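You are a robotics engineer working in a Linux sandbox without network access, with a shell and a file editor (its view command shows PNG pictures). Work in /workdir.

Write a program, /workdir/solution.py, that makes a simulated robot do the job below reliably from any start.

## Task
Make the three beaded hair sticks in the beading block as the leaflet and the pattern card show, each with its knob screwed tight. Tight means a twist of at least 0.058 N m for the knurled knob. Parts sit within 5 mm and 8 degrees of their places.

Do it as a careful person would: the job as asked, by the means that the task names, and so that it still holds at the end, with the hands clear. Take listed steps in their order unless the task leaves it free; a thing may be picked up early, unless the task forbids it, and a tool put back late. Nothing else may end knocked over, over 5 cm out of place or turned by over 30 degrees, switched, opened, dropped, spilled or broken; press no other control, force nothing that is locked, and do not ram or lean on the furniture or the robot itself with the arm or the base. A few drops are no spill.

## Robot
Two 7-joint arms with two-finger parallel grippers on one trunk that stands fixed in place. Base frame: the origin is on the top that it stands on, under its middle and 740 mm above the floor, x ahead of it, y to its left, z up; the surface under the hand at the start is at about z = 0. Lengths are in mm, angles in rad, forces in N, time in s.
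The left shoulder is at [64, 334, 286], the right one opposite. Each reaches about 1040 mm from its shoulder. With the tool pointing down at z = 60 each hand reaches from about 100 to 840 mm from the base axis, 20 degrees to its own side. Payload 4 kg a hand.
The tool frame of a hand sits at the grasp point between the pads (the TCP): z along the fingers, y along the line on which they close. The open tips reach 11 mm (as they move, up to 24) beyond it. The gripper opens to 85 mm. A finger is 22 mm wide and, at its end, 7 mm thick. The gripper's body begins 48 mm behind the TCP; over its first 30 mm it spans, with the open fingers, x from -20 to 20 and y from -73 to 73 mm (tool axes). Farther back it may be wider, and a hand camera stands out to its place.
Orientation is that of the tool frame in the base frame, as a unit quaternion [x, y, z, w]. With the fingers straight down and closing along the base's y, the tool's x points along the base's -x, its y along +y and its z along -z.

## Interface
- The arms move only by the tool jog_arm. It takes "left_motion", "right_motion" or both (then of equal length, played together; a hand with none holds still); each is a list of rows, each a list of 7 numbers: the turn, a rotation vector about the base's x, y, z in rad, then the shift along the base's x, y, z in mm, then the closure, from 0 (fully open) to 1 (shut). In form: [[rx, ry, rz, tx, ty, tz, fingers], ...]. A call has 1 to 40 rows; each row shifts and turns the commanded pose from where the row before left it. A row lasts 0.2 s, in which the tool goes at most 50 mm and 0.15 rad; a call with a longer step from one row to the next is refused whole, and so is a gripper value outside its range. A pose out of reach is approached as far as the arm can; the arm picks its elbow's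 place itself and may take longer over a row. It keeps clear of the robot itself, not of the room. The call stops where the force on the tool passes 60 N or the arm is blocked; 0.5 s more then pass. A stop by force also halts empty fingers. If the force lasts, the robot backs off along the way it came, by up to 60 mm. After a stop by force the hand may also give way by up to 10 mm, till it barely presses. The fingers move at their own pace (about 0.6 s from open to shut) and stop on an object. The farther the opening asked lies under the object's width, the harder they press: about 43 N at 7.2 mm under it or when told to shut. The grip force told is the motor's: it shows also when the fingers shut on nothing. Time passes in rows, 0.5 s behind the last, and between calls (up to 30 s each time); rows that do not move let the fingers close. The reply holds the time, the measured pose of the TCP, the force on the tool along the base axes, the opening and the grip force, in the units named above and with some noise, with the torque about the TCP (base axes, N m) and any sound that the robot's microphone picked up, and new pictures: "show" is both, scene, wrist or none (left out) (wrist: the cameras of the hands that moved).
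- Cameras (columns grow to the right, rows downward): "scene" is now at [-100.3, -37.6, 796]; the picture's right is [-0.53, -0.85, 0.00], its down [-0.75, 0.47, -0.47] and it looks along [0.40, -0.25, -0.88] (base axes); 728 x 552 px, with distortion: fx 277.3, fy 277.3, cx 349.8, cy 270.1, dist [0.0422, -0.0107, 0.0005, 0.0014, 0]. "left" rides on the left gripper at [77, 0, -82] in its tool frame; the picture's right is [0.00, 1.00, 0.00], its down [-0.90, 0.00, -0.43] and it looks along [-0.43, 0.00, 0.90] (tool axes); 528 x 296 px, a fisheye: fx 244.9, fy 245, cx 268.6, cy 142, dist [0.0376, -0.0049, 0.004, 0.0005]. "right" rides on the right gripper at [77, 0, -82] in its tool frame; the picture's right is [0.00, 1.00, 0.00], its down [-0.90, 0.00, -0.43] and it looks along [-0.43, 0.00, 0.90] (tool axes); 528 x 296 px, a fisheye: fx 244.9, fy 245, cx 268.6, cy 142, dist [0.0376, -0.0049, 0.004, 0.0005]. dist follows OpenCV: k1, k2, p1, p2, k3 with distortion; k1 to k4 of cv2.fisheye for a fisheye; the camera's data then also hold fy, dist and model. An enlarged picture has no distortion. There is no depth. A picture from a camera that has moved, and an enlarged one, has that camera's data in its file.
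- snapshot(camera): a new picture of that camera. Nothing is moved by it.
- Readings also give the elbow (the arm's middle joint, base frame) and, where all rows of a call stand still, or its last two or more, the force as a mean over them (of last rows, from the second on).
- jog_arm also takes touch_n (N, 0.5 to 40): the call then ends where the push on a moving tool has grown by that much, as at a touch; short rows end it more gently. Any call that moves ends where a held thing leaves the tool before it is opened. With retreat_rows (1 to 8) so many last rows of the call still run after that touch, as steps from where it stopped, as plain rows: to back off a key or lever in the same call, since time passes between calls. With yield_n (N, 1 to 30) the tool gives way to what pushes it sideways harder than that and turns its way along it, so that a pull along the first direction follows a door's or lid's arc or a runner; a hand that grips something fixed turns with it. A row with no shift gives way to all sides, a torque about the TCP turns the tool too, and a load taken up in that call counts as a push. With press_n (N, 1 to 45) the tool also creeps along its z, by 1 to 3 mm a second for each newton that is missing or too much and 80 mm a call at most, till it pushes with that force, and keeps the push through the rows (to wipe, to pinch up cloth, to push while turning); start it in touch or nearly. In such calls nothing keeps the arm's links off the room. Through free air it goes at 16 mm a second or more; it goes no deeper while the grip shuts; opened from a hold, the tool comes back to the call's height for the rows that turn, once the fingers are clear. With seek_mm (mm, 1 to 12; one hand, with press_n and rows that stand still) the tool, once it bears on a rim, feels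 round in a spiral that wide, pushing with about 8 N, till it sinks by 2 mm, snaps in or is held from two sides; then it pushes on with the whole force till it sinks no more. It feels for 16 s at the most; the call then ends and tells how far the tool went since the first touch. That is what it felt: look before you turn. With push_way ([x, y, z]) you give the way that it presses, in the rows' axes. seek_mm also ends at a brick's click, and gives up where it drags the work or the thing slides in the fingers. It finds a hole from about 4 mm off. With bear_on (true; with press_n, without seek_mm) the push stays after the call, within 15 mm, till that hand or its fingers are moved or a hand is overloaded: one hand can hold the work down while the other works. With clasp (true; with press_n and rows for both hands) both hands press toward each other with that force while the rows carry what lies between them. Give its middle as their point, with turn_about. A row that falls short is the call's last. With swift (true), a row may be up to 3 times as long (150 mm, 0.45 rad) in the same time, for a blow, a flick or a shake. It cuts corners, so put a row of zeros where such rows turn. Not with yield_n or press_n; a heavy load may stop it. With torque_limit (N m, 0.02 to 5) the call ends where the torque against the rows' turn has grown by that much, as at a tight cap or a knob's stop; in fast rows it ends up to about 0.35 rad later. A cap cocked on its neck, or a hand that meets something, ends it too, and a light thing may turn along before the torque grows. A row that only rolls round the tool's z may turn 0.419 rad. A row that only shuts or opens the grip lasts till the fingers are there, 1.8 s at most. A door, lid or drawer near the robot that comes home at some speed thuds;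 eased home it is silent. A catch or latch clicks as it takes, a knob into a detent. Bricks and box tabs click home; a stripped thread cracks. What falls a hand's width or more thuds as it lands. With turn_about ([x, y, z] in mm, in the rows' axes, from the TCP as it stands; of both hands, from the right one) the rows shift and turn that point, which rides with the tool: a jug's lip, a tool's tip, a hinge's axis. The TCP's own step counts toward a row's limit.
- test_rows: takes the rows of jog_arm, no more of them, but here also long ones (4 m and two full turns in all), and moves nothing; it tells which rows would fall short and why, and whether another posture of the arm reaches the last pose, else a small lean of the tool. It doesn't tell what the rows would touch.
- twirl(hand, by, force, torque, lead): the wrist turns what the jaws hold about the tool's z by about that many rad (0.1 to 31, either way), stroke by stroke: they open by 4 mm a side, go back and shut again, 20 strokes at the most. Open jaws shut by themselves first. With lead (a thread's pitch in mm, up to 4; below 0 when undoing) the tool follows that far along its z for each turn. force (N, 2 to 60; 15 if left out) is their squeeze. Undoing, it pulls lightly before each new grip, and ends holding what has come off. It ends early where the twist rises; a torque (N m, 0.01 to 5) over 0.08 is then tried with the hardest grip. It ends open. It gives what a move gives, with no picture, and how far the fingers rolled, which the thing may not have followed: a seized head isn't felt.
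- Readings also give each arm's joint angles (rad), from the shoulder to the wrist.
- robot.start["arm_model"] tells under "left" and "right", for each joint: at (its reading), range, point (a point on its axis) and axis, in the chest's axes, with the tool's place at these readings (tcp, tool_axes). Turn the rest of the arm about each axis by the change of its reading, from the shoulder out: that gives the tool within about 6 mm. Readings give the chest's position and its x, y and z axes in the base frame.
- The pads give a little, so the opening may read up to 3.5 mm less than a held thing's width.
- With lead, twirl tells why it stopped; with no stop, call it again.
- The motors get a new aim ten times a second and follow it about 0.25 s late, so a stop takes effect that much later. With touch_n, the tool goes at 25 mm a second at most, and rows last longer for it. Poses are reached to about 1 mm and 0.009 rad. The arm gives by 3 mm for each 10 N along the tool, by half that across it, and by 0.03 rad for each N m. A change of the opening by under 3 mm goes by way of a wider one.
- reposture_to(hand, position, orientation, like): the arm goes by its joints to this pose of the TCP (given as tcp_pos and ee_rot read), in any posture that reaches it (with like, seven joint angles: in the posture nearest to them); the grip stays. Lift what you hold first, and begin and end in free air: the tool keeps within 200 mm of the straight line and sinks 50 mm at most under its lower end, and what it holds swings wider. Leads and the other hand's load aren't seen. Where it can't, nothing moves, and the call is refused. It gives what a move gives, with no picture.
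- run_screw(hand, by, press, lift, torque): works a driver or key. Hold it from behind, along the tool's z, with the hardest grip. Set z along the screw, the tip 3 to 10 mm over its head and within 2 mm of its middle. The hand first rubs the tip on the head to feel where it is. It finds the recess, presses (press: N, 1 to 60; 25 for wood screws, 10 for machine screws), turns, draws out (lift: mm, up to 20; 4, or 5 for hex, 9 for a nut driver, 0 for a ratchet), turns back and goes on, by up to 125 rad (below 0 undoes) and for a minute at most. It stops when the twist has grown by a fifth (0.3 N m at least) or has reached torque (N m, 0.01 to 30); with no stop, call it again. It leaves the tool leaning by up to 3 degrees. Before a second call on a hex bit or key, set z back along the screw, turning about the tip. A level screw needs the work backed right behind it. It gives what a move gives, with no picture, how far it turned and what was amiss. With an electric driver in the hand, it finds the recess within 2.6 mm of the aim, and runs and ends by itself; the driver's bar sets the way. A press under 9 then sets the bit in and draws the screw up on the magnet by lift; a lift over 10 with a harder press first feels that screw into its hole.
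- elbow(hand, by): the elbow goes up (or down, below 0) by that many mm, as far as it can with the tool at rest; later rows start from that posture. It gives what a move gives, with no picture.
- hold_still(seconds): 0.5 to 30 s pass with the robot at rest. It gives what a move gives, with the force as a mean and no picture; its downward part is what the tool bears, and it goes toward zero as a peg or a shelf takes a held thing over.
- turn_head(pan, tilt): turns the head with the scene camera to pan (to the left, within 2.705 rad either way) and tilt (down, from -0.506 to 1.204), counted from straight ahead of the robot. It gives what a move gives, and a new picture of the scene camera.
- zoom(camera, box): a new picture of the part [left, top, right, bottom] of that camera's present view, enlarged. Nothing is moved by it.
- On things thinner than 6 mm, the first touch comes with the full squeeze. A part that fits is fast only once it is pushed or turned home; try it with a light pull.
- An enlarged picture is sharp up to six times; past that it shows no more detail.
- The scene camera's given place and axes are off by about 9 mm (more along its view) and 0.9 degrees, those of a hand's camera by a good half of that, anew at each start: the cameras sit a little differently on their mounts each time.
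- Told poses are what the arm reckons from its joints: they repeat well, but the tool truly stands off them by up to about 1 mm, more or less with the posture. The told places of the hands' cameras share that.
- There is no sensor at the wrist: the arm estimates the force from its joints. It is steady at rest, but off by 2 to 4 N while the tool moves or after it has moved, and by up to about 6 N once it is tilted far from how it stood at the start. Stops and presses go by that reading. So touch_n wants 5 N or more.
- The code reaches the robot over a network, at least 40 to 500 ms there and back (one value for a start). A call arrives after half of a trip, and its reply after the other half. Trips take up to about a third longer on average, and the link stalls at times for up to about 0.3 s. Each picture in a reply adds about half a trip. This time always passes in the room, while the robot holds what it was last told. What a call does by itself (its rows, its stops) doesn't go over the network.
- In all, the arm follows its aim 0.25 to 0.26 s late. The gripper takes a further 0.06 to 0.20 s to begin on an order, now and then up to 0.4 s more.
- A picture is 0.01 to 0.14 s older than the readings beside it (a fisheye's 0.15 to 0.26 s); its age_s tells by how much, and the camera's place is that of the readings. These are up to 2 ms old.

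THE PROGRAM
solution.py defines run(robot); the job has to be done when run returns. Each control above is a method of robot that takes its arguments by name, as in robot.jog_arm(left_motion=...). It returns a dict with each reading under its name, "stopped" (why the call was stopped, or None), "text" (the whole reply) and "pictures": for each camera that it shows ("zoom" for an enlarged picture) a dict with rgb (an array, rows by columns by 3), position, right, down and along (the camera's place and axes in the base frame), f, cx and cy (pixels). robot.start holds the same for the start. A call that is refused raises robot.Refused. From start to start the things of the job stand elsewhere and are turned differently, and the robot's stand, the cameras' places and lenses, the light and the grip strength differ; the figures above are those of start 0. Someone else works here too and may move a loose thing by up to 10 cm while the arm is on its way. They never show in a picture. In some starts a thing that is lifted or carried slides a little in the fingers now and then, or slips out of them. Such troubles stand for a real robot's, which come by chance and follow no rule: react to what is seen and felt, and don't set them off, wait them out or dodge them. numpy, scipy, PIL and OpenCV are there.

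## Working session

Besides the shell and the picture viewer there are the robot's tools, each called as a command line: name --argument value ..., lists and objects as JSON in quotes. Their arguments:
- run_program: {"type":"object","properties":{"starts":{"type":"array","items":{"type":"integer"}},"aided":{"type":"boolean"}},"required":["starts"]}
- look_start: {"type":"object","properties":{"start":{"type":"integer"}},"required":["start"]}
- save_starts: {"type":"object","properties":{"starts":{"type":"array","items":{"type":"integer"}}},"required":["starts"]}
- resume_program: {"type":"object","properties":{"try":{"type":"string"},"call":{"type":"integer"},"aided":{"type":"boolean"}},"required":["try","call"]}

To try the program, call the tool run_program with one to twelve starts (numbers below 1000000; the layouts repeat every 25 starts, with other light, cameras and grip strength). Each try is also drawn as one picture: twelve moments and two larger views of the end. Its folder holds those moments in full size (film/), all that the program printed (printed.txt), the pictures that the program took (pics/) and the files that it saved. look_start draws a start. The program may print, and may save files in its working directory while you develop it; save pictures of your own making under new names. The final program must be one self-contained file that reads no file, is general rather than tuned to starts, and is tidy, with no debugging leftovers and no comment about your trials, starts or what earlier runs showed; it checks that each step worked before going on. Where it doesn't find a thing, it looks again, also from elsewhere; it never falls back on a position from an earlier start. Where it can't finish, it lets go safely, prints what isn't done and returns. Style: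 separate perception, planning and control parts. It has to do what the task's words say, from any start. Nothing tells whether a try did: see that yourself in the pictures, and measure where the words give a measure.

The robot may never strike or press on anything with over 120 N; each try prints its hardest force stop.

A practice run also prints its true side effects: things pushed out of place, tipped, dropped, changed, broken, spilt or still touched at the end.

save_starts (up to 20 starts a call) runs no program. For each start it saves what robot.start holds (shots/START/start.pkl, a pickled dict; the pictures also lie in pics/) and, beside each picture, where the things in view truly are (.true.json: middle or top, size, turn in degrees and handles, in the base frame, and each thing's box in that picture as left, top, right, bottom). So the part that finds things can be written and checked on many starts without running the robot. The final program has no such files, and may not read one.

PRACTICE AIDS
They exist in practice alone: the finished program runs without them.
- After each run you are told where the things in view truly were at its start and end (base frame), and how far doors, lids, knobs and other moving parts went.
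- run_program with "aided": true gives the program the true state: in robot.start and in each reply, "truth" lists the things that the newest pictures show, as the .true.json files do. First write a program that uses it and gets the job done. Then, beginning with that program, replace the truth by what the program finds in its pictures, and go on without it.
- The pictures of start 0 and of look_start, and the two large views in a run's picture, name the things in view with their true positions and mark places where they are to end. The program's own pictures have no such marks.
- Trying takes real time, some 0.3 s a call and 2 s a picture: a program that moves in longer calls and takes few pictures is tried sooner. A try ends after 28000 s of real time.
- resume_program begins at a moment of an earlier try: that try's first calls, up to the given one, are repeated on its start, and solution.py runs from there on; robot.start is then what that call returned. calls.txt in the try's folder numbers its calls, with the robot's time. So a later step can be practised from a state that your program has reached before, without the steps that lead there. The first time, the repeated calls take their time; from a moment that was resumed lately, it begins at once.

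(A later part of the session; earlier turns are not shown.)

```bash
cd /workdir; wc -l dev/src/*.py; cat dev/src/00_head.py dev/src/20_planning.py
```

```text
   223 dev/src/00_head.py
   229 dev/src/10_view.py
   265 dev/src/11_bench.py
   280 dev/src/12_parts.py
    98 dev/src/13_model.py
   257 dev/src/20_planning.py
   269 dev/src/21_moves.py
   271 dev/src/30_control.py
   140 dev/src/40_survey.py
   256 dev/src/41_job.py
   242 dev/src/42_build.py
    57 dev/src/43_run.py
  2587 total
"""Make three beaded hair sticks in the beading block.

The left hand stands the sticks in the block and holds each one while its knob is screwed
on; the right hand threads the beads and turns the knobs.  Lengths are in mm, angles in
rad and places in the robot's base frame.  A pose is a 4 x 4 matrix.
"""
import functools
import heapq
import itertools
import math
from dataclasses import dataclass, field

import cv2
import numpy as np
from scipy.optimize import least_squares, minimize
from scipy.spatial.transform import Rotation


class Trouble(Exception):
    """A step did not work."""


# ======================================================================================
# Geometry
# ======================================================================================

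UP = np.array([0.0, 0.0, 1.0])
deg = math.radians
norm = np.linalg.norm
inverse = np.linalg.inv


def unit(vectors):
    return vectors / np.maximum(norm(vectors, axis=-1, keepdims=True), 1e-9)


def wrap(angle, period=2 * math.pi):
    return (angle + period / 2) % period - period / 2


def heading(angle):
    return np.array([math.cos(angle), math.sin(angle), 0.0])


def azimuth(vector):
    return math.atan2(vector[1], vector[0])


def at_height(point, z):
    return np.array([point[0], point[1], z])


def apart(a, b):
    """Distance of two points as seen from above."""
    return math.hypot(a[0] - b[0], a[1] - b[1])


def frame(place, x=(1.0, 0.0, 0.0), z=UP):
    """The pose at `place` with the given z axis, and its x axis nearest to `x`."""
    z = unit(np.asarray(z, float))
    y = unit(np.cross(z, x))
    result = np.eye(4)
    result[:3] = np.column_stack([np.cross(y, z), y, z, place])
    return result


def moved(pose, shift=(0.0, 0.0, 0.0), turn=(0.0, 0.0, 0.0)):
    """`pose`, shifted and turned about its own origin; both are given in the outer axes."""
    result = pose.copy()
    result[:3, :3] = Rotation.from_rotvec(turn).as_matrix() @ pose[:3, :3]
    result[:3, 3] += shift
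    return result


def step_between(start, end):
    """The shift and the turn that take one pose to another."""
    turn = Rotation.from_matrix(end[:3, :3] @ start[:3, :3].T).as_rotvec()
    return end[:3, 3] - start[:3, 3], turn


def carry(pose, points):
    """Points of a pose's own frame in the outer frame."""
    return np.asarray(points, float) @ pose[:3, :3].T + pose[:3, 3]


def tool_pose(place, facing, lean=0.0):
    """Fingers down, camera towards the azimuth `facing`; `lean` swings the fingers that way."""
    side = heading(facing)
    return frame(place, side * math.cos(lean) + UP * math.sin(lean),
                 side * math.sin(lean) - UP * math.cos(lean))


def between(start, end, shift_step, turn_step):
    """Even steps on the straight way from one pose to another, without the first."""
    shift, turn = step_between(start, end)
    count = max(1, math.ceil(norm(shift) / shift_step), math.ceil(norm(turn) / turn_step))
    return [moved(start, shift * k / count, turn * k / count) for k in range(1, count + 1)]


def backed(pose, distance):
    """A tool pose drawn back along its fingers."""
    return moved(pose, -distance * pose[:3, 2])


def tilt_of(pose):
    return math.acos(min(1.0, max(-1.0, pose[2, 2])))


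class Box:
    """A box about a pose, grown all round by `pad`.  With thin sides it is a rod."""

    def __init__(self, pose, half, pad=0.0):
        self.pose, self.half, self.pad = pose, np.asarray(half, float), pad
        extent = np.abs(pose[:3, :3]) @ self.half + pad
        self.low, self.high = pose[:3, 3] - extent, pose[:3, 3] + extent

    @classmethod
    def spanning(cls, pose, low, high, pad=0.0):
        low, high = np.asarray(low, float), np.asarray(high, float)
        return cls(pose @ frame((low + high) / 2), np.abs(high - low) / 2, pad)

    @classmethod
    def rod(cls, start, end, radius):
        axis = np.subtract(end, start)
        across = np.eye(3)[np.argmin(np.abs(axis))]
        return cls(frame(np.add(start, end) / 2, across, axis), (0, 0, norm(axis) / 2), radius)

    def distance(self, points):
        out = np.abs((points - self.pose[:3, 3]) @ self.pose[:3, :3]) - self.half
        return norm(np.maximum(out, 0), axis=-1) + np.minimum(out.max(axis=-1), 0) - self.pad

    def balls(self, spacing):
        """Rows of x, y, z and radius that fill the box."""
        ticks = [np.linspace(-h, h, math.ceil(2 * h / spacing) + 1) for h in self.half]
        centres = carry(self.pose, list(itertools.product(*ticks)))
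        return np.column_stack([centres, np.full(len(centres), self.pad)])


# ======================================================================================
# The kit
# ======================================================================================

class Shape:
    """A turned or faceted body about its z axis, kept as short pieces of its edges.

    `profile` lists (radius, height) from the bottom up.  Each piece has a middle, a span
    and the normals of the two faces that meet in it; a smooth piece shows only where it
    is on the outline.
    """
    ROUND = 24

    def __init__(self, profile, sides=ROUND, bore=0.0):
        self.sides, self.height = sides, profile[-1][1] - profile[0][1]
        self.radius = max(radius for radius, _ in profile)
        self.is_round = sides == self.ROUND
        self.width = 2 * self.radius * (1 if self.is_round else math.cos(math.pi / sides))
        self.pitch = 2 * math.pi / sides
        self.has_top = not bore
        rings = [self._ring(radius, z, sides) for radius, z in profile]
        bands = [unit(np.cross(np.roll(low, -1, 0) - low, high - low))
                 for low, high in zip(rings, rings[1:])]
        faces = [np.tile(-UP, (sides, 1)), *bands, np.tile(UP, (sides, 1))]
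        edges = [(ring, np.roll(ring, -1, 0), below, above, False)
                 for ring, below, above in zip(rings, faces, faces[1:])]
        edges += [(low, high, np.roll(band, 1, 0), band, self.is_round)
                  for low, high, band in zip(rings, rings[1:], bands)]
        for way in (-1, 1) if bore else ():
            rim = self._ring(bore / 2, way * self.height / 2, self.ROUND)
            face = np.tile(way * UP, (self.ROUND, 1))
            edges.append((rim, np.roll(rim, -1, 0), face, face, False))
        pieces = []
        for start, end, one, other, smooth in edges:
            count = math.ceil(norm(end[0] - start[0]) / 2)
            span = (end - start) / count
            smooth = smooth | (np.sum(one * other, axis=1) > 0.9) & (one is not other)
            pieces += [(start + (k + 0.5) * span, span, one, other, smooth) for k in range(count)]
        self.middles, self.spans, self.one, self.other, self.smooth = (
            np.concatenate(column) for column in zip(*pieces))

    @staticmethod
    def _ring(radius, z, sides):
        angles = (np.arange(sides) + 0.5) * 2 * math.pi / sides
        return np.column_stack([radius * np.cos(angles), radius * np.sin(angles), np.full(sides, z)])

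    def edges(self, pose, eye):
        """Middles, spans and weights of the pieces that show from `eye`."""
        sight = (eye - pose[:3, 3]) @ pose[:3, :3] - self.middles
        one, other = (np.einsum("ij,ij->i", sight, normals) > 0 for normals in (self.one, self.other))
        outline = one != other
        shown = outline | (one & ~self.smooth)
        return (carry(pose, self.middles[shown]), self.spans[shown] @ pose[:3, :3].T,
                np.where(outline[shown], 1.0, 0.8))


def chamfered(radius, height, chamfer):
    half = height / 2
    return [(radius - chamfer, -half), (radius, chamfer - half),
            (radius, half - chamfer), (radius - chamfer, half)]


CUBE = Shape([(9.9, -7), (9.9, 7)], sides=4, bore=5.4)
HEXAGON = Shape([(9, -6), (9, 6)], sides=6, bore=5.4)
BARREL = Shape(chamfered(7.5, 14, 2), bore=5.4)
DISC = Shape(chamfered(9.55, 9, 1.2), bore=5.0)
KNOB = Shape([(7, -7.5), (7, -1.5), (6.7, 2), (6, 4.2), (4.8, 6), (3.1, 7.5)])
KIT = {"red": DISC, "white": DISC, "pink": BARREL, "purple": BARREL, "blue": CUBE,
       "teal": CUBE, "green": HEXAGON, "yellow": HEXAGON, "brass": KNOB}
BEADS_PER_STICK = 4

# A stick, measured along its axis from the middle of its collar.
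POINT, COLLAR, TIP = -106.0, 6.0, 62.0
PIN_END = [(1.95, TIP - 1), (1.05, TIP)]
STICK = Shape([(1.2, POINT - 0.5), (3.7, POINT + 15.5), (3.7, -4.5), (5.9, -4.5), (5.9, COLLAR),
               (1.95, COLLAR), *PIN_END])
THREAD_PITCH, THREAD_RUN = 0.7, 4.2
TIGHT = 0.058

BLOCK_SIZE = np.array([220.0, 44.0, 50.0])
HOLE_SPACING, HOLE_WIDTH, HOLE_DEPTH = 75.0, 8.0, 45.0
HOLES = np.array([(k * HOLE_SPACING, 0, BLOCK_SIZE[2]) for k in (-1, 0, 1)])
CRADLE_HEIGHT = 20.0
MAT_SIZE, MAT_HEIGHT, PEG_SPACING = np.array([250.0, 150.0]), 8.0, 50.0
BOARD_WIDTHS, BOARD_LENGTH = (420, 260), 312


# ======================================================================================
# Planning
# ======================================================================================

class Arm:
    """The kinematics of an arm whose joints roll and bend in turn."""
    SWIVELS = np.arange(-1.2, 1.21, 0.2)[:, None]

    def __init__(self, start, side):
        model = start["arm_model"][side]
        points = start["chest position"] + np.array([*model["point"], model["tcp"]]) @ start["chest axes"]
        self.shoulder = at_height(points[0], points[1, 2])
        self.lengths = norm(np.diff(points[1::2], axis=0), axis=1)
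        roll = np.sign(model["axis"][0][2])
        self.signs = np.array([roll, 1, -roll, 1, -roll, 1, -roll])
        self.range = np.array(model["range"])

    def place(self, joints):
        """The elbows, wrists and tool poses for rows of joint angles."""
        angles = np.atleast_2d(joints) * self.signs
        upper = Rotation.from_euler("ZY", angles[:, :2])
        fore = upper * Rotation.from_euler("ZY", angles[:, 2:4])
        tool = fore * Rotation.from_euler("ZYZ", angles[:, 4:] + (0, 0, math.pi))
        elbows = self.shoulder + upper.apply(self.lengths[0] * UP)
        wrists = elbows + fore.apply(self.lengths[1] * UP)
        poses = np.tile(np.eye(4), (len(angles), 1, 1))
        poses[:, :3, :3], poses[:, :3, 3] = tool.as_matrix(), wrists + tool.apply(self.lengths[2] * UP)
        return elbows, wrists, poses

    def postures(self, poses):
        """Joint angles along a row of poses, for each swivel of the elbow and both ways of the wrist."""
        upper, fore, hand = self.lengths
        poses = np.repeat(poses, len(self.SWIVELS), axis=0)
        swivels = np.resize(self.SWIVELS, (len(poses), 1))
        reach = poses[:, :3, 3] - hand * poses[:, :3, 2] - self.shoulder
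        span, ahead = norm(reach, axis=1, keepdims=True), unit(reach)
        side = unit(np.cross(UP, ahead))
        along = np.minimum((upper ** 2 + span ** 2 - fore ** 2) / (2 * span), upper)
        out = np.cos(swivels) * np.cross(ahead, side) + np.sin(swivels) * side
        elbows = along * ahead + np.sqrt(upper ** 2 - along ** 2) * out
        way = np.where(np.sum(elbows[:, :2] * ahead[:, :2], axis=1) < 0, -1, 1)
        first = np.column_stack([np.arctan2(way * elbows[:, 1], way * elbows[:, 0]),
                                 way * np.arccos(unit(elbows)[:, 2])])
        turned = Rotation.from_euler("ZY", first)
        x, y, z = turned.inv().apply(reach - elbows).T
        second = np.column_stack([np.arctan2(y, x), np.arctan2(np.hypot(x, y), z)])
        rest = (turned * Rotation.from_euler("ZY", second)).inv().as_matrix() @ poses[:, :3, :3]
        third = np.column_stack([np.arctan2(rest[:, 1, 2], rest[:, 0, 2]), np.arccos(np.clip(rest[:, 2, 2], -1, 1)),
                                 np.arctan2(-rest[:, 2, 1], rest[:, 2, 0])])
        both = [np.hstack([first, second, wrist]) for wrist in (third, third * (1, -1, 1) + (math.pi, 0, math.pi))]
        rows = wrap(np.stack(both, 1) * self.signs).reshape(-1, len(self.SWIVELS), 2, 7)
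        for before, row in zip(rows, rows[1:]):
            swapped = np.abs(wrap(row[:, 0, 4] - before[:, 0, 4])) > math.pi / 2
            row[swapped] = row[swapped, ::-1]
        return rows.reshape(len(rows), -1, 7).swapaxes(0, 1)

    def slack(self, joints):
        """How far each joint is from the nearer end of its range."""
        return np.minimum(joints - self.range[:, 0], self.range[:, 1] - joints)

    def column(self):
        """The arm's fixed foot, and the link that turns on top of it."""
        return [Box.rod(at_height(self.shoulder, low), self.shoulder, radius) for low, radius in ((0, 46.5), (200, 52))]

    def links(self, joints):
        elbows, wrists, _ = self.place(joints)
        return [Box.rod(self.shoulder, elbows[0], 58), Box.rod(elbows[0], wrists[0], 50)]


HEAD_STAND = [Box.rod((0, 0, 0), (0, 0, 30), 52), Box.rod((0, 0, 0), (0, 0, 800), 28),
              Box.spanning(np.eye(4), (-110, -35, 55), (85, 35, 135), pad=6),
              Box.rod((-90, -35, 800), (20, 0, 800), 85)]
CAMERA_MOUNT = frame((77, 0, -82), (0, 1, 0), (-0.43, 0, 0.90))


def finger_reach(opening):
    """How far the fingertips stand beyond the TCP."""
    link = 57.15
    return 24.3 - link + math.sqrt(link ** 2 - (opening / 2 - 5.5) ** 2)


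def hand_boxes(tool, opening):
    """The pads, then the fingers' links, the cameras and the body up to the wrist."""
    inner, tip = opening / 2, finger_reach(opening)
    pads = [Box.spanning(tool, (-11, side * inner, low), (11, side * (inner + thick), high))
            for side in (-1, 1) for thick, low, high in ((8, tip - 14, tip), (14, tip - 38, tip - 14))]
    knuckle, joint = np.array([0, 56 + opening / 12, -63 - 0.28 * opening]), np.array([0, inner + 26, tip - 51])
    links = [Box(tool @ frame(side * (knuckle + joint) / 2, z=side * (joint - knuckle)),
                 (12, 4, norm(joint - knuckle) / 2), pad=3) for side in np.array([(1, -1, 1), (1, 1, 1)])]
    spans = [((-12, -inner - 31, tip - 60), (12, inner + 31, tip - 40)), ((-18, -42, -93), (18, 42, -40)),
             ((-12, -knuckle[1] - 4, -93), (12, knuckle[1] + 4, knuckle[2])),
             ((40, -18, -103), (95, 18, -64)), ((30, -44, -168), (76, 44, -122))]
    return (pads + links + [Box.spanning(tool, low, high, pad=3) for low, high in spans]
            + [Box.rod(*carry(tool, [(0, 0, -112), (0, 0, -310)]), 44)])


@functools.lru_cache(maxsize=None)
def hand_balls(opening):
    return np.vstack([box.balls(15 if box.pad else 7) for box in hand_boxes(np.eye(4), opening)])


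AMPLE = 40.0


def least_gap(centres, radii, solids):
    """The least gap between balls and solids, counted up to AMPLE."""
    centres, radii = centres.reshape(-1, 3), np.broadcast_to(radii, centres.shape[:-1]).ravel()
    reach = radii[:, None] + AMPLE
    low, high = (centres - reach).min(0), (centres + reach).max(0)
    return min([AMPLE] + [np.min(solid.distance(centres) - radii) for solid in solids
                          if (solid.high > low).all() and (solid.low < high).all()])


def cheapest_first(options, work_out):
    """The plans for the options, by their whole cost.  Each option comes with a cost of its own."""
    queue = [(cost, k, option, None) for k, (cost, option) in enumerate(options)]
    heapq.heapify(queue)
    while queue:
        cost, k, option, plan = heapq.heappop(queue)
        if plan is not None:
            yield plan
        elif (plan := work_out(*option)) is not None:
            plan.cost += cost
            heapq.heappush(queue, (plan.cost, k, option, plan))


def seconds(start, end):
    """About how long the joints take from one posture to another."""
    change = np.abs(end - start)
    return 3 * change.max(-1) + 0.3 * change.sum(-1)


@dataclass
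class Plan:
    """Tool poses to pass on straight lines, and the arm's posture at each of them."""
    way: list
    joints: np.ndarray
    opening: float
    cost: float
    held: np.ndarray = None


class Planner:
    """Finds postures and routes for one arm.  The fingers may come nearer to `floors` than to `solids`."""
    LEAST_GAP, FAIR_GAP, TRAVEL_GAP = 1.5, 8.0, 15.0

    def __init__(self, arm, joints, solids, floors):
        self.arm, self.joints, self.solids, self.floors = arm, joints, solids, floors

    def hand_gap(self, poses, opening, load=None, floors_only=False):
        poses, balls = np.reshape(poses, (-1, 4, 4)), hand_balls(round(opening))
        if load is not None:
            balls = np.vstack([balls, load.balls(10)])
        centres = balls[:, :3] @ poses[:, :3, :3].swapaxes(1, 2) + poses[:, None, :3, 3]
        gap = least_gap(centres, balls[:, 3], self.floors) + self.FAIR_GAP - self.LEAST_GAP
        return gap if floors_only else min(gap, least_gap(centres, balls[:, 3], self.solids))

    def arm_gap(self, joints):
        """The gap of the links to the solids, and of the hand to its own upper arm."""
        elbows, wrists, poses = self.arm.place(joints)
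        shoulder, parts = self.arm.shoulder, np.linspace(0, 1, 9)[:, None, None]
        links = np.concatenate([shoulder + (0.4 + 0.6 * parts) * (elbows - shoulder),
                                elbows + parts * (wrists - elbows)])
        radii = np.repeat([52, 44], 9)[:, None]
        balls = hand_balls(40)[::5]
        hand = balls[:, :3] @ poses[:, :3, :3].swapaxes(1, 2) + poses[:, None, :3, 3] - shoulder
        upper = unit(elbows - shoulder)[:, None]
        nearest = np.clip(np.sum(hand * upper, axis=2, keepdims=True), 0, self.arm.lengths[0]) * upper
        folded = np.min(norm(hand - nearest, axis=2) - balls[:, 3]) - 56
        return min(folded, least_gap(links, radii, self.solids + self.floors))

    def tightness(self, gap):
        return 0.15 * max(self.FAIR_GAP - gap, 0) ** 2 + 0.01 * (AMPLE - gap)

    def plan(self, way, opening, held=None):
        """The best postures for a way, or None if the hand or the arm cannot go it."""
        poses, marks = [way[0]], [0]
        for start, end in zip(way, way[1:]):
            poses += between(start, end, 25, 0.2)
            marks.append(len(poses) - 1)
        rows = self.arm.postures(np.array(poses))
        slack = self.arm.slack(rows).min(1)
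        jumps = np.abs(np.diff(rows[:, :, 4:], axis=1)).max((1, 2), initial=0)
        usable = np.nonzero((slack.min(1) > 0.025) & (slack[:, 3] > 0.2 * (rows[:, :, 3].min(1) < 1))
                            & (jumps < 0.6))[0]
        if not len(usable) or (gap := self.hand_gap(poses, opening)) < self.LEAST_GAP:
            return None
        costs = (0.25 * seconds(self.joints, rows[:, 0]) + 2.5 * np.repeat(self.arm.SWIVELS ** 2, 2)
                 + 10 * np.maximum(0.15 - slack, 0).sum(1) + 3 * jumps
                 + 5 * np.maximum(0.3 - np.abs(rows[:, :, 5]).min(1), 0)
                 + np.maximum(np.abs(rows[:, :, [4, 6]]).max(1) - (1.5, 2), 0) @ (4, 2))

        def with_arm(joints):
            arm_gap = self.arm_gap(joints)
            cost = self.tightness(gap) + self.tightness(arm_gap / 3)
            return Plan(way, joints[marks], opening, cost, held) if arm_gap > 6 else None

        return next(cheapest_first([(costs[k], (rows[k],)) for k in usable], with_arm), None)

    def is_straight_on(self, start, end, joints, opening, load):
        """Whether a pose with these joint angles is near enough to go there on a straight line."""
        change = np.abs(joints - self.joints)
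        if change[:6].max() > 0.5 or change[6] > 1.1:
            return False
        needed = min(self.FAIR_GAP, self.hand_gap([start, end], opening, load) - 1)
        return self.hand_gap(between(start, end, 15, 0.12), opening, load) >= needed

    def route(self, goal, opening, load):
        """Postures to pass, each reached from the last by turning all joints evenly."""
        def gap_at(joints):
            return min(self.hand_gap(self.arm.place(joints)[2], opening, load), self.arm_gap(joints))

        def is_clear(start, end):
            joints = np.linspace(start, end, math.ceil(np.abs(end - start).max() / 0.04) + 2)
            places = self.arm.place(joints)[2][:, :3, 3]
            if (Box.rod(places[0], places[-1] + 1e-6, 160).distance(places).max() > 0
                    or places[:, 2].min() < places[[0, -1], 2].min() - 35):
                return False
            ends = [gap_at(joints[k]) - 3 for k in (0, -1)]
            if min(ends) >= self.TRAVEL_GAP:
                return gap_at(joints) >= self.TRAVEL_GAP
            first, middle, last = np.array_split(joints, 3)
            return all(gap_at(part) >= min(self.TRAVEL_GAP, needed)
                       for part, needed in ((first, ends[0]), (middle, np.mean(ends) + 3), (last, ends[1]))
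                       if len(part))

        if is_clear(self.joints, goal):
            return [goal]
        nodes = [self.joints, goal, *(joints for joints in self.waypoints(goal) if gap_at(joints) > 25)]
        queue, done = [(0.0, 0.0, [0])], set()
        while queue:
            _, spent, path = heapq.heappop(queue)
            if path[-1] in done or (len(path) > 1 and not is_clear(nodes[path[-2]], nodes[path[-1]])):
                continue
            if path[-1] == 1:
                return [nodes[k] for k in path[1:]]
            done.add(path[-1])
            for k in set(range(len(nodes))) - done if len(path) < 5 else {1}:
                total = spent + 2 + seconds(nodes[path[-1]], nodes[k])
                heapq.heappush(queue, (total + (k != 1) * (2 + seconds(nodes[k], goal)), total, path + [k]))
        return None

    def waypoints(self, goal):
        """Postures above both ends of a route, and raised ones along it."""
        found = []
        for joints in (self.joints, goal):
            pose = self.arm.place(joints)[2][0]
            for higher in (*(moved(pose, rise * UP) for rise in (70, 150, 260)), backed(pose, 100)):
                postures = self.arm.postures(higher[None])[:, 0]
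                found.append(postures[np.argmin(seconds(joints, postures))])
        chance = np.random.default_rng(0)
        for part in np.linspace(0, 1, 28):
            raised = chance.normal((0, -0.3, 0, -0.15, 0, 0, 0), (0.25, 0.2, 0.1, 0.25, 0.3, 0.3, 0.3))
            found.append(self.joints + part * (goal - self.joints) + raised)
        return [joints for joints in found if self.arm.slack(joints).min() > 0.1]
```

```bash
cd /workdir; cat dev/src/21_moves.py
```

```text
# ---- The ways of the hands -----------------------------------------------------------

HOVER, NEAR, PUSH = 170.0, 55.0, 45.0
STICK_OPENING = 28.0
ALL_ROUND = np.radians(np.arange(0, 360, 15))


def approach(pose):
    return [backed(pose, HOVER), backed(pose, NEAR), pose]


def plans_to(planner, poses, opening):
    """Plans for any one of the poses."""
    return cheapest_first([(0.0, ([pose], opening)) for pose in poses], planner.plan)


def lean_cost(lean):
    return 0.0 if lean == 0 else 6 + 4 * abs(lean)


def look_plans(planner, place, opening):
    """Plans for a look down at a place, by choice from where the hand can go on to it."""
    def work_out(facing, lean):
        pose = tool_pose(place + 30 * UP, facing, lean)
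        way = approach(pose)
        eye = (way[0] @ CAMERA_MOUNT)[:3, 3]
        if not in_plain_sight(eye, place, planner.solids):
            return None
        plan = planner.plan(way, opening)
        if plan is None and (plan := planner.plan(way[:1], opening)):
            plan.cost += 12
        return plan

    return cheapest_first([(lean_cost(lean), (facing, lean)) for facing in ALL_ROUND[::2]
                           for lean in np.radians([0, 20, -20, 40, -35])], work_out)


def is_upright(pose):
    return tilt_of(pose) < 0.12


def standing_lean(shape, held):
    """The tool's lean at which a held part stands upright, or None if none near a fit lean does that."""
    for x, y, z in [held[:3, 2]] + [-held[:3, 2]] * (not shape.has_top):
        lean = math.atan2(x, -z)
        if abs(y) < 0.2 and deg(-65) < lean < deg(91):
            return lean
    return None


def settling_leans(shape, held):
    """The leans at which a held part settles upright when it is let go.

    Each has a cost, for the part's tilt and for its fall if the fingertips reach the table before it.
    """
    exact, found = standing_lean(shape, held), []
    for short in () if exact is None else np.radians([0, 10, 21]):
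        lean = exact - np.sign(exact) * short
        if deg(-50) < lean < deg(70) and (short == 0 or short < abs(exact) - deg(20)):
            x, _, z = held[:3, 3]
            tips = (finger_reach(shape.width) - z) * math.cos(lean) + x * math.sin(lean) + 11 * abs(math.sin(lean))
            rim = shape.height / 2 * math.cos(short) + shape.width / 2 * math.sin(short)
            found.append((10 * short + max(tips + 0.5 - rim, 0), lean))
    return found


def is_square(shape, held):
    """Whether a held part stands straight in the fingers, with the pads flat on its sides."""
    spin = wrap(azimuth(held[:3, 0]) - math.pi / 2, shape.pitch)
    return abs(held[2, 2]) > 0.995 and (shape.is_round or abs(spin) < 0.05)


def sides_of(shape, pose):
    """From where a part can be taken: a cost, the tool's facing and the width between the pads."""
    if not is_upright(pose):
        across = shape.width if shape is CUBE else 2 * shape.radius
        return [(0, azimuth(pose[:3, 2]) + k * math.pi / 2, width)
                for k, width in enumerate([across, shape.height] * 2) if k % 2 == 0 or tilt_of(pose) > 1.4]
    if shape.is_round:
        return [(0, facing, shape.width) for facing in ALL_ROUND]
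    offs = wrap(ALL_ROUND, shape.pitch)
    return [(0 if abs(off) < 0.05 else 12, azimuth(pose[:3, 0]) + math.pi / 2 + facing,
             2 * shape.radius * math.cos(shape.pitch / 2 - abs(off))) for facing, off in zip(ALL_ROUND, offs)]


def grasp_plans(planner, fit):
    """Plans to take a part.  The best hold it square; the next best let it be stood up."""
    shape, pose = fit.shape, fit.pose
    low = 3.0 * (shape.has_top and is_upright(pose))
    grip_point = carry(pose, (0, 0, -low))

    def purpose_cost(facing, lean):
        if not settling_leans(shape, inverse(tool_pose(grip_point, facing, lean)) @ pose):
            return 40 + lean_cost(lean)
        return lean_cost(lean) if is_upright(pose) else 2 * abs(lean)

    def work_out(facing, lean, roll, width):
        level = tool_pose(grip_point, facing, lean)
        tool = moved(level, turn=roll * level[:3, 0])
        span = width + shape.height * abs(math.sin(roll))

        def gripping(offset, depth):
            return tool @ frame((-offset, 0, depth - finger_reach(width)))

        def held_by(grip):
            return inverse(grip) @ tool @ inverse(level) @ pose

        def is_off_the_floor(grip):
            return planner.hand_gap(grip, span, floors_only=True) >= planner.FAIR_GAP

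        grips = []
        for offset in (0, 3.5, -3.5, 7, -7) if lean == 0 else -np.sign(lean) * np.array([3.5, 6, 8]):
            depths = [depth for depth in np.arange(5, -low - 0.1, -0.5) if is_off_the_floor(gripping(offset, depth))]
            grips += [(0.25 * abs(offset) + 0.4 * (5 - depth) - 3 * min(depth, 0) + 0.25 * (12 - play),
                       gripping(offset, depth), span + play)
                      for depth in depths[:5:4] for play in (12, 7)]
        if not is_upright(pose):
            grips = [(cost + min(settling_leans(shape, held_by(grip)), default=[0])[0], grip, opening)
                     for cost, grip, opening in grips]
        grips = [(cost + planner.tightness(gap), cost, grip, opening) for cost, grip, opening in grips
                 if (gap := planner.hand_gap(grip, opening)) >= planner.LEAST_GAP]
        for _, cost, grip, opening in sorted(grips, key=lambda entry: entry[0])[:2]:
            if plan := planner.plan(approach(grip), opening, held_by(grip)):
                plan.cost += cost
                return plan
        return None

    def is_roomy(facing, lean, roll, width):
        """A quick look at the hand's bulk, before its fingers are placed."""
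        level = tool_pose(grip_point, facing, lean)
        return planner.hand_gap(backed(moved(level, turn=roll * level[:3, 0]), 40), width) > -12

    options = [(cost + purpose_cost(facing, lean) + 14 * (roll != 0), (facing, lean, roll, width))
               for cost, facing, width in sides_of(shape, pose) for roll in np.radians([0, 12, -12])
               for lean in np.radians([0, 12, -12, 25, -25, 36, -35, 48, 58, 68])]
    return cheapest_first(options, lambda *option: work_out(*option) if is_roomy(*option) else None)


def pushing_plans(planner, part):
    """Plans to push a part with the shut fingers, out of a corner or along a side towards open ground."""
    things, radius = planner.solids + planner.floors[1:], part.shape.radius

    def room(way, distance):
        point = part.place + distance * heading(way)
        return min(60, *(solid.distance(point) for solid in things))

    def work_out(way, aside, facing, lean, roll):
        level = tool_pose(part.place + carry(frame((0, 0, 0), heading(way)), (-radius - 16, aside, 0)), facing, lean)
        start = backed(moved(level, turn=roll * level[:3, 0]), finger_reach(0))
        stroke = [moved(start, distance * heading(way)) for distance in np.linspace(0, PUSH + 6, 4)]
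        rise = (planner.FAIR_GAP + 1 - planner.hand_gap(stroke, 0, floors_only=True)) * UP
        start, end = moved(stroke[0], rise), moved(stroke[-1], rise)
        if planner.hand_gap([start, end], 0) < planner.LEAST_GAP:
            return None
        return planner.plan([*approach(start), end], 0)

    ways = [(-0.5 * room(way, PUSH) - 0.2 * room(way, 3 * PUSH), way) for way in ALL_ROUND
            if min(room(way, distance) for distance in np.linspace(5, PUSH, 8)) > min(radius, room(way, 0) - 1)]
    return cheapest_first([(cost + abs(aside) + 6 * abs(lean) + 8 * abs(roll), (way, aside, facing, lean, roll))
                           for cost, way in ways for aside in (0, 6, -6) for facing in ALL_ROUND[::2]
                           for lean in np.radians([0, 25, -25, 50]) for roll in np.radians([0, 30, -30])], work_out)


def free_spots(bench, planner, taker, near):
    """Bare places on the table, each with a cost, that one arm reaches and from which `taker` lifts straight up."""
    spots = grid(bench.block, (-60, 420), (-190, 130), 10).reshape(-1, 3)
    gaps = np.min([solid.distance(spots + height * UP) - room for solid in planner.solids + planner.floors[1:]
                   for height, room in ((10, 0), (150, 30))], axis=0)
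    own, other = (norm((spots - arm.shoulder)[:, :2], axis=1) for arm in (planner.arm, taker))
    costs = (0.3 * np.maximum(70 - gaps, 0) + 0.1 * np.abs(np.clip(other, 320, 580) - other)
             + 0.2 * np.maximum(own - 760, 0) + 0.005 * norm(spots - near, axis=1))
    chosen = []
    for k in np.argsort(costs):
        if len(chosen) < 6 and gaps[k] > 22 and all(apart(spots[k], spot) > 40 for _, spot in chosen):
            chosen.append((costs[k], spots[k]))
    return chosen


def laying_plans(planner, spots, shape, held, present, opening):
    """Plans to put a held part down at one of the spots: upright, or else with the tool's `present` lean."""
    def work_out(spot, facing, lean):
        tool = tool_pose(spot, facing, lean)
        axis = abs((tool @ held)[2, 2])
        height = shape.height / 2 * axis + shape.width / 2 * math.sqrt(max(1 - axis ** 2, 0))
        tool = moved(tool, spot + (height + 0.5) * UP - carry(tool, held[:3, 3]))
        fall = max(planner.FAIR_GAP - 0.5 - planner.hand_gap(tool, shape.width, floors_only=True), 0)
        if fall > 14:
            return None
        return planner.plan([moved(tool, (fall + rise) * UP) for rise in (110, 15, 0)], opening, held)

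    leans = [(60.0, present), *settling_leans(shape, held)]
    return cheapest_first([(cost + lean_price, (spot, facing, lean)) for cost, spot in spots
                           for facing in ALL_ROUND[::2] for lean_price, lean in leans], work_out)


CLEARANCE = 27.0


def over_pin(shape, held, facing, tip, rise):
    """The tool pose that has a held part upright, with its underside `rise` above a pin's tip."""
    tool = tool_pose(tip, facing, standing_lean(shape, held))
    return moved(tool, tip + (rise + shape.height / 2) * UP - carry(tool, held[:3, 3]))


def threading_plans(planner, bench, stack, shape, held, opening):
    """Plans to bring a held part down a pin.  Faceted beads are turned as the leaflet shows them."""
    row = azimuth(bench.block[:3, 0])
    facings = ALL_ROUND if shape.is_round else row + (shape is CUBE) * math.pi / 4 + shape.pitch * np.arange(shape.sides)

    def work_out(facing, depth):
        plan = planner.plan([over_pin(shape, held, facing, stack.tip, rise)
                             for rise in (CLEARANCE + 35, CLEARANCE, -depth)], opening, held)
        if plan and shape is KNOB:
            plan.cost += 2 * abs(plan.joints[-1, 6] - 1.0)
        return plan

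    depths = [THREAD_RUN + 3] if shape is KNOB else np.arange(stack.bare + 4, 12, -8)
    return cheapest_first([(3.0 * k, (facing, depth)) for facing in facings for k, depth in enumerate(depths)], work_out)


def stick_grasp_plans(planner, stick, standing_cost):
    """Plans to take a lying stick by its collar.  `standing_cost` tells how a grip suits what follows."""
    def work_out(roll, lean):
        tool = moved(tool_pose(stick[:3, 3], azimuth(stick[:3, 2]), lean), turn=roll * stick[:3, 2])
        for depth in np.arange(8, -0.1, -1):
            grip = tool @ frame((5, 0, depth - finger_reach(2 * COLLAR)))
            if planner.hand_gap(grip, STICK_OPENING, floors_only=True) >= planner.FAIR_GAP + 0.5:
                plan = planner.plan(approach(grip), STICK_OPENING, inverse(grip) @ stick)
                if plan is None or standing_cost(lean) is None:
                    return None
                plan.cost += standing_cost(lean)
                return plan
        return None

    return cheapest_first([(3 * abs(roll) + 6 * abs(lean + deg(20)), (roll, lean))
                           for roll in np.radians([0, 12, -12, 22, -22, 32, -32])
                           for lean in np.radians([0, -10, -20, -30, 12])], work_out)


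def over_hole(held, facing, hole, rise):
    """The tool pose that has a held stick upright, with its point `rise` above a hole."""
    fingers = np.cross(held[:3, 2], np.cross(UP, held[:3, 2]))
    return frame(hole + (rise - POINT) * UP, heading(facing)) @ inverse(frame(held[:3, 3], fingers, held[:3, 2]))


def standing_plans(planner, hole, held):
    """Plans to put a held stick into a hole, to draw the open hand away and to raise it."""
    def work_out(facing):
        way = [over_hole(held, facing, hole, rise) for rise in (75, 18, -HOLE_DEPTH - 2)]
        return planner.plan(way + [moved(way[-1], rise * UP - 30 * heading(facing)) for rise in (10, 125)],
                            STICK_OPENING, held)

    return cheapest_first([(0.0, (facing,)) for facing in np.radians(np.arange(0, 360, 7.5))], work_out)


def holding_plans(planner, stack, behind):
    """Plans to hold a standing stick by its shaft, from about the azimuth `behind`.

    The hand lies so flat, with its camera below, that the other one can turn above it.
    """
    def work_out(facing, lean):
        grip = backed(tool_pose(stack.hole + 30 * UP, facing, lean), 8)
        near = backed(grip, 32)
        return planner.plan([moved(near, 45 * heading(facing) + 150 * UP), near, grip], STICK_OPENING)

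    return cheapest_first([(abs(turn) + 4 * abs(lean + deg(48)), (behind + turn, lean))
                           for turn in np.radians(np.arange(-75, 76, 7.5)) for lean in np.radians([-45, -48, -52])], work_out)
```

```bash
cd /workdir; cat dev/src/30_control.py
```

```text
# ======================================================================================
# Control
# ======================================================================================

class Blocked(Trouble):
    """The robot will not go a planned way."""


class Hand:
    """One arm with its gripper and its camera."""
    WIDEST, EMPTY = 85.0, 5.0

    def __init__(self, robot, side):
        self.robot, self.side = robot, side
        self.arm = Arm(robot.start, side)
        self.closure = 0.0
        self.load = None
        self.strain = np.zeros(3)
        self._read(robot.start)
        self.aim = self.pose
        self.seat = np.eye(4)
        self.lens = robot.start["pictures"][side]

    def _read(self, reply):
        self.pose = np.eye(4)
        self.pose[:3, :3] = Rotation.from_quat(reply[f"{self.side}_ee_rot"]).as_matrix()
        self.pose[:3, 3] = reply[f"{self.side}_tcp_pos"]
        self.joints = np.array(reply[f"{self.side}_joint angles"])
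        self.opening = reply[f"{self.side}_opening"]
        self.force, self.squeeze = np.array(reply[f"{self.side}_ft_force"]), reply[f"{self.side}_grasp_force"]
        self.settled = False
        return reply["stopped"]

    def solids(self):
        """The arm as it stands, for the other one to keep clear of."""
        solids = [*self.arm.column(), *self.arm.links(self.joints), *hand_boxes(self.pose, self.opening)]
        if self.load is not None:
            solids.append(Box(self.pose @ self.load.pose, self.load.half, self.load.pad))
        return solids

    # ---- Moving ----

    def rows_to(self, goals, step, turn=0.14):
        poses = [self.aim]
        for goal in goals:
            poses += between(poses[-1], goal, step, turn)
        return [[*turn, *shift, self.closure] for shift, turn in map(step_between, poses, poses[1:])]

    def jog(self, rows, **options):
        """Play rows, and give the reason if they were stopped."""
        rows = np.array(rows, float)
        stopped = self._read(self.robot.jog_arm(**{f"{self.side}_motion": rows.tolist()}, **options))
        self.closure, passed = rows[-1, 6], [self.aim]
        for row in rows:
            passed.append(moved(passed[-1], row[3:6], row[:3]))
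        self.aim = passed[-1]
        shift, turn = step_between(self.aim, self.pose)
        if stopped or norm(shift) > 2.5 or norm(turn) > 0.03:
            self.aim = self.pose
        return stopped

    def glide(self, *goals, step=45.0):
        """Straight through free air."""
        rows = self.rows_to(goals, step)
        for first in range(0, len(rows), 40):
            if stopped := self.jog(rows[first:first + 40]):
                raise Trouble(f"the {self.side} hand was stopped: {stopped}")
        if norm(self.pose[:3, 3] - goals[-1][:3, 3]) > 5:
            raise Blocked(f"the {self.side} hand fell short")

    def line_up(self, goal):
        """Straight to a pose, and once more by what is still missing."""
        self.glide(goal, goal, goal, step=12)
        missing = goal[:3, 3] - self.pose[:3, 3]
        if norm(missing[:2]) > 0.45:
            self.glide(moved(self.aim, 0.7 * at_height(missing, 0)))

    def feel_to(self, goal, step, force):
        """Straight on until the tool touches something; give how much of the way is left."""
        start = self.aim
        way = goal[:3, 3] - start[:3, 3]
        stopped = self.jog(self.rows_to([goal], max(step, norm(way) / 39)), touch_n=force)
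        left = (goal[:3, 3] - self.pose[:3, 3]) @ unit(way)
        if stopped and "row's line" in stopped:
            self.aim = moved(goal, -left * unit(way))
        self.check_load()
        return left

    def bear(self, force):
        """Press what is held to the side, in small steps, until it resists with that much more force."""
        aim, way, still = self.aim, self.aim[:3, 1], [0, 0, 0, 0, 0, 0, self.closure]
        self.wait()
        before = self.force
        while (before - self.force) @ way < force and norm(self.strain) < 20:
            self.strain = self.strain + 1.5 * way
            if self.jog([[0, 0, 0, *(1.5 * way), self.closure], still, still]):
                self.strain = np.zeros(3)
                raise Trouble(f"the {self.side} hand was stopped")
        self.aim = aim

    def ease(self):
        """Take back all that `bear` has pressed."""
        aim, back, self.strain = self.aim, -self.strain, np.zeros(3)
        if back.any() and not self.jog([[0, 0, 0, *(back / 6), self.closure]] * 6):
            self.aim = aim

    def can_go(self, way):
        rows = np.array(self.rows_to(way, 1000, 3)).tolist()
        return "short" not in self.robot.test_rows(**{f"{self.side}_motion": rows})["text"]

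    def swing(self, joints, goal=None, splits=3):
        """By the joints to a posture.  With a load the robot may refuse a long swing, and take it in halves."""
        goal = self.arm.place(joints)[2][0] if goal is None else goal
        try:
            stopped = self._read(self.robot.reposture_to(
                hand=self.side, position=goal[:3, 3].tolist(), like=joints.tolist(),
                orientation=Rotation.from_matrix(goal[:3, :3]).as_quat().tolist()))
        except self.robot.Refused as refusal:
            if self.load is None or not splits:
                raise Blocked(f"the {self.side} arm finds no way: {refusal}") from refusal
            self.swing((self.joints + joints) / 2, splits=splits - 1)
            self.swing(joints, goal, splits - 1)
            return
        self.aim = self.pose if stopped else goal
        if stopped:
            raise Trouble(f"the {self.side} hand was stopped: {stopped}")

    # ---- Gripping ----

    def closure_for(self, opening):
        return 1 - min(opening, self.WIDEST) / self.WIDEST

    def open_to(self, opening):
        if abs(self.closure_for(opening) - self.closure) * self.WIDEST > 0.5:
            self.jog([[0, 0, 0, 0, 0, 0, self.closure_for(opening)]])
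        self.load = None

    def grip(self, least, most):
        """Shut the fingers, and tell whether they stopped on something of that width."""
        self.jog([[0, 0, 0, 0, 0, 0, 1]])
        return least - 3.5 < self.opening < most + 1.5

    def check_load(self):
        if self.load is not None and self.opening < self.EMPTY:
            self.load = None
            raise Trouble(f"something slipped out of the {self.side} hand")

    def has_lost_load(self):
        """After a step has gone wrong: give the fingers time to close, and tell whether they are empty."""
        if self.load is not None:
            self.wait()
            self.load = self.load if self.opening > self.EMPTY else None
        return self.load is None

    def twirl(self, **arguments):
        """Turn what is between the fingers stroke by stroke, and give the reason if that ended early."""
        stopped = self._read(self.robot.twirl(hand=self.side, **arguments))
        self.aim, self.closure = self.pose, self.closure_for(self.opening)
        return stopped

    def wait(self):
        self._read(self.robot.hold_still(seconds=0.5))
        self.settled = True

    # ---- Looking ----

    def _picture(self, control, name, **arguments):
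        if not self.settled:
            self.wait()
        return View(control(camera=self.side, **arguments)["pictures"][name], self.seat)

    def look(self):
        return self._picture(self.robot.snapshot, self.side)

    def enlarge(self, centre, side):
        size = np.array(self.lens["rgb"].shape[1::-1])
        side = int(np.clip(side, size[0] / 6, size[1]))
        corner = np.clip(np.subtract(centre, side / 2), 0, size - side).astype(int)
        return self._picture(self.robot.zoom, "zoom", box=[*corner.tolist(), *(corner + side).tolist()])

    def close_up(self, points, margin):
        """An enlarged view of the points, with a margin in mm around them.

        Its place is reckoned from the tool's, so that what it shows is true relative to the fingers.
        """
        camera = Camera(self.lens, self.seat, self.pose @ CAMERA_MOUNT)
        points = np.atleast_2d(points)
        pixels, spare = camera.project(points), margin * np.array([[camera.scale(point)] for point in points])
        low, high = (pixels - spare).min(0), (pixels + spare).max(0)
        view = self.enlarge((low + high) / 2, max(high - low))
        view.told = moved(view.told, (self.pose - view.told @ inverse(CAMERA_MOUNT))[:3, 3])
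        return view

    def scan(self):
        """The wide view, and its upper middle enlarged in two halves."""
        height, width = self.lens["rgb"].shape[:2]
        return [self.look(), *(self.enlarge((width * part, 0), 0.64 * height) for part in (0.34, 0.66))]


class Station:
    """The robot at its bench: it takes either hand along planned ways, clear of all that is known."""

    def __init__(self, robot):
        self.robot = robot
        self.left, self.right = Hand(robot, "left"), Hand(robot, "right")
        self.bench = None
        self.shunned = []

    def planner(self, hand, but=None):
        """A planner for which all is in the way but one thing."""
        bench, other = self.bench, self.left if hand is self.right else self.right
        behind = carry(inverse(bench.block), self.left.arm.shoulder)[1] + 120
        walls = [Box.spanning(bench.block, (-1500, behind, 0), (1500, 1500, 2000)),
                 Box.spanning(bench.block, (bench.SPAN[0][1] + 10, -1500, 0), (1500, 1500, 2000))]
        solids = [*bench.obstacles(but), *HEAD_STAND, *walls, *hand.arm.column(), *other.solids()]
        floors, is_part = [bench.table()], isinstance(but, Part)
        (floors if is_part and but.is_on_block else solids).append(bench.block_box())
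        if bench.mat:
            is_beside = is_part and bench.mat.inside(but.place) < -but.shape.radius - 1
            (solids if is_beside else floors).append(bench.mat.box)
        return Planner(hand.arm, hand.joints, solids, floors)

    def shun(self, plan):
        """Keep from trying the like of a plan that has just failed."""
        self.shunned.append(plan.way[-1])

    def is_shunned(self, plan):
        steps = (step_between(pose, plan.way[-1]) for pose in self.shunned)
        return any(norm(shift) < 25 and norm(turn) < 0.3 for shift, turn in steps)

    def reach(self, hand, plans, stage=0, but=None):
        """Take a hand to that stage of the first plan which the robot accepts, and give the plan."""
        for plan in itertools.islice(itertools.filterfalse(self.is_shunned, plans), 8):
            try:
                self._enter(hand, plan, stage, but)
                return plan
            except Blocked:
                hand.check_load()
        raise Blocked(f"the {hand.side} hand has no way to where it is needed")

    def _enter(self, hand, plan, stage, but):
        opening = hand.opening if hand.load else max(hand.opening, plan.opening)
        first = stage
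        if not self.planner(hand, but).is_straight_on(hand.aim, plan.way[stage], plan.joints[stage], opening, hand.load):
            route = self.planner(hand).route(plan.joints[0], hand.opening, hand.load)
            if route is None:
                raise Blocked("no route")
            for joints in route[:-1]:
                hand.swing(joints)
            hand.swing(route[-1], plan.way[0])
            first = 1
        if plan.way[first:] and not hand.can_go(plan.way[first:]):
            raise Blocked("out of reach")
        if hand.load is None:
            hand.open_to(plan.opening)
        if first <= stage:
            hand.glide(*plan.way[first:stage + 1])
        hand.check_load()

    def go_to(self, hand, *stations, opening=Hand.WIDEST):
        """Take a hand to one of some stations, each given as for Bench.pose; tell whether it got there."""
        poses = [self.bench.pose(*station) for station in stations]
        if any(np.allclose(pose, hand.aim, atol=0.01) for pose in poses):
            return True
        try:
            self.reach(hand, plans_to(self.planner(hand), poses, opening))
        except Blocked:
            return False
        return True
```

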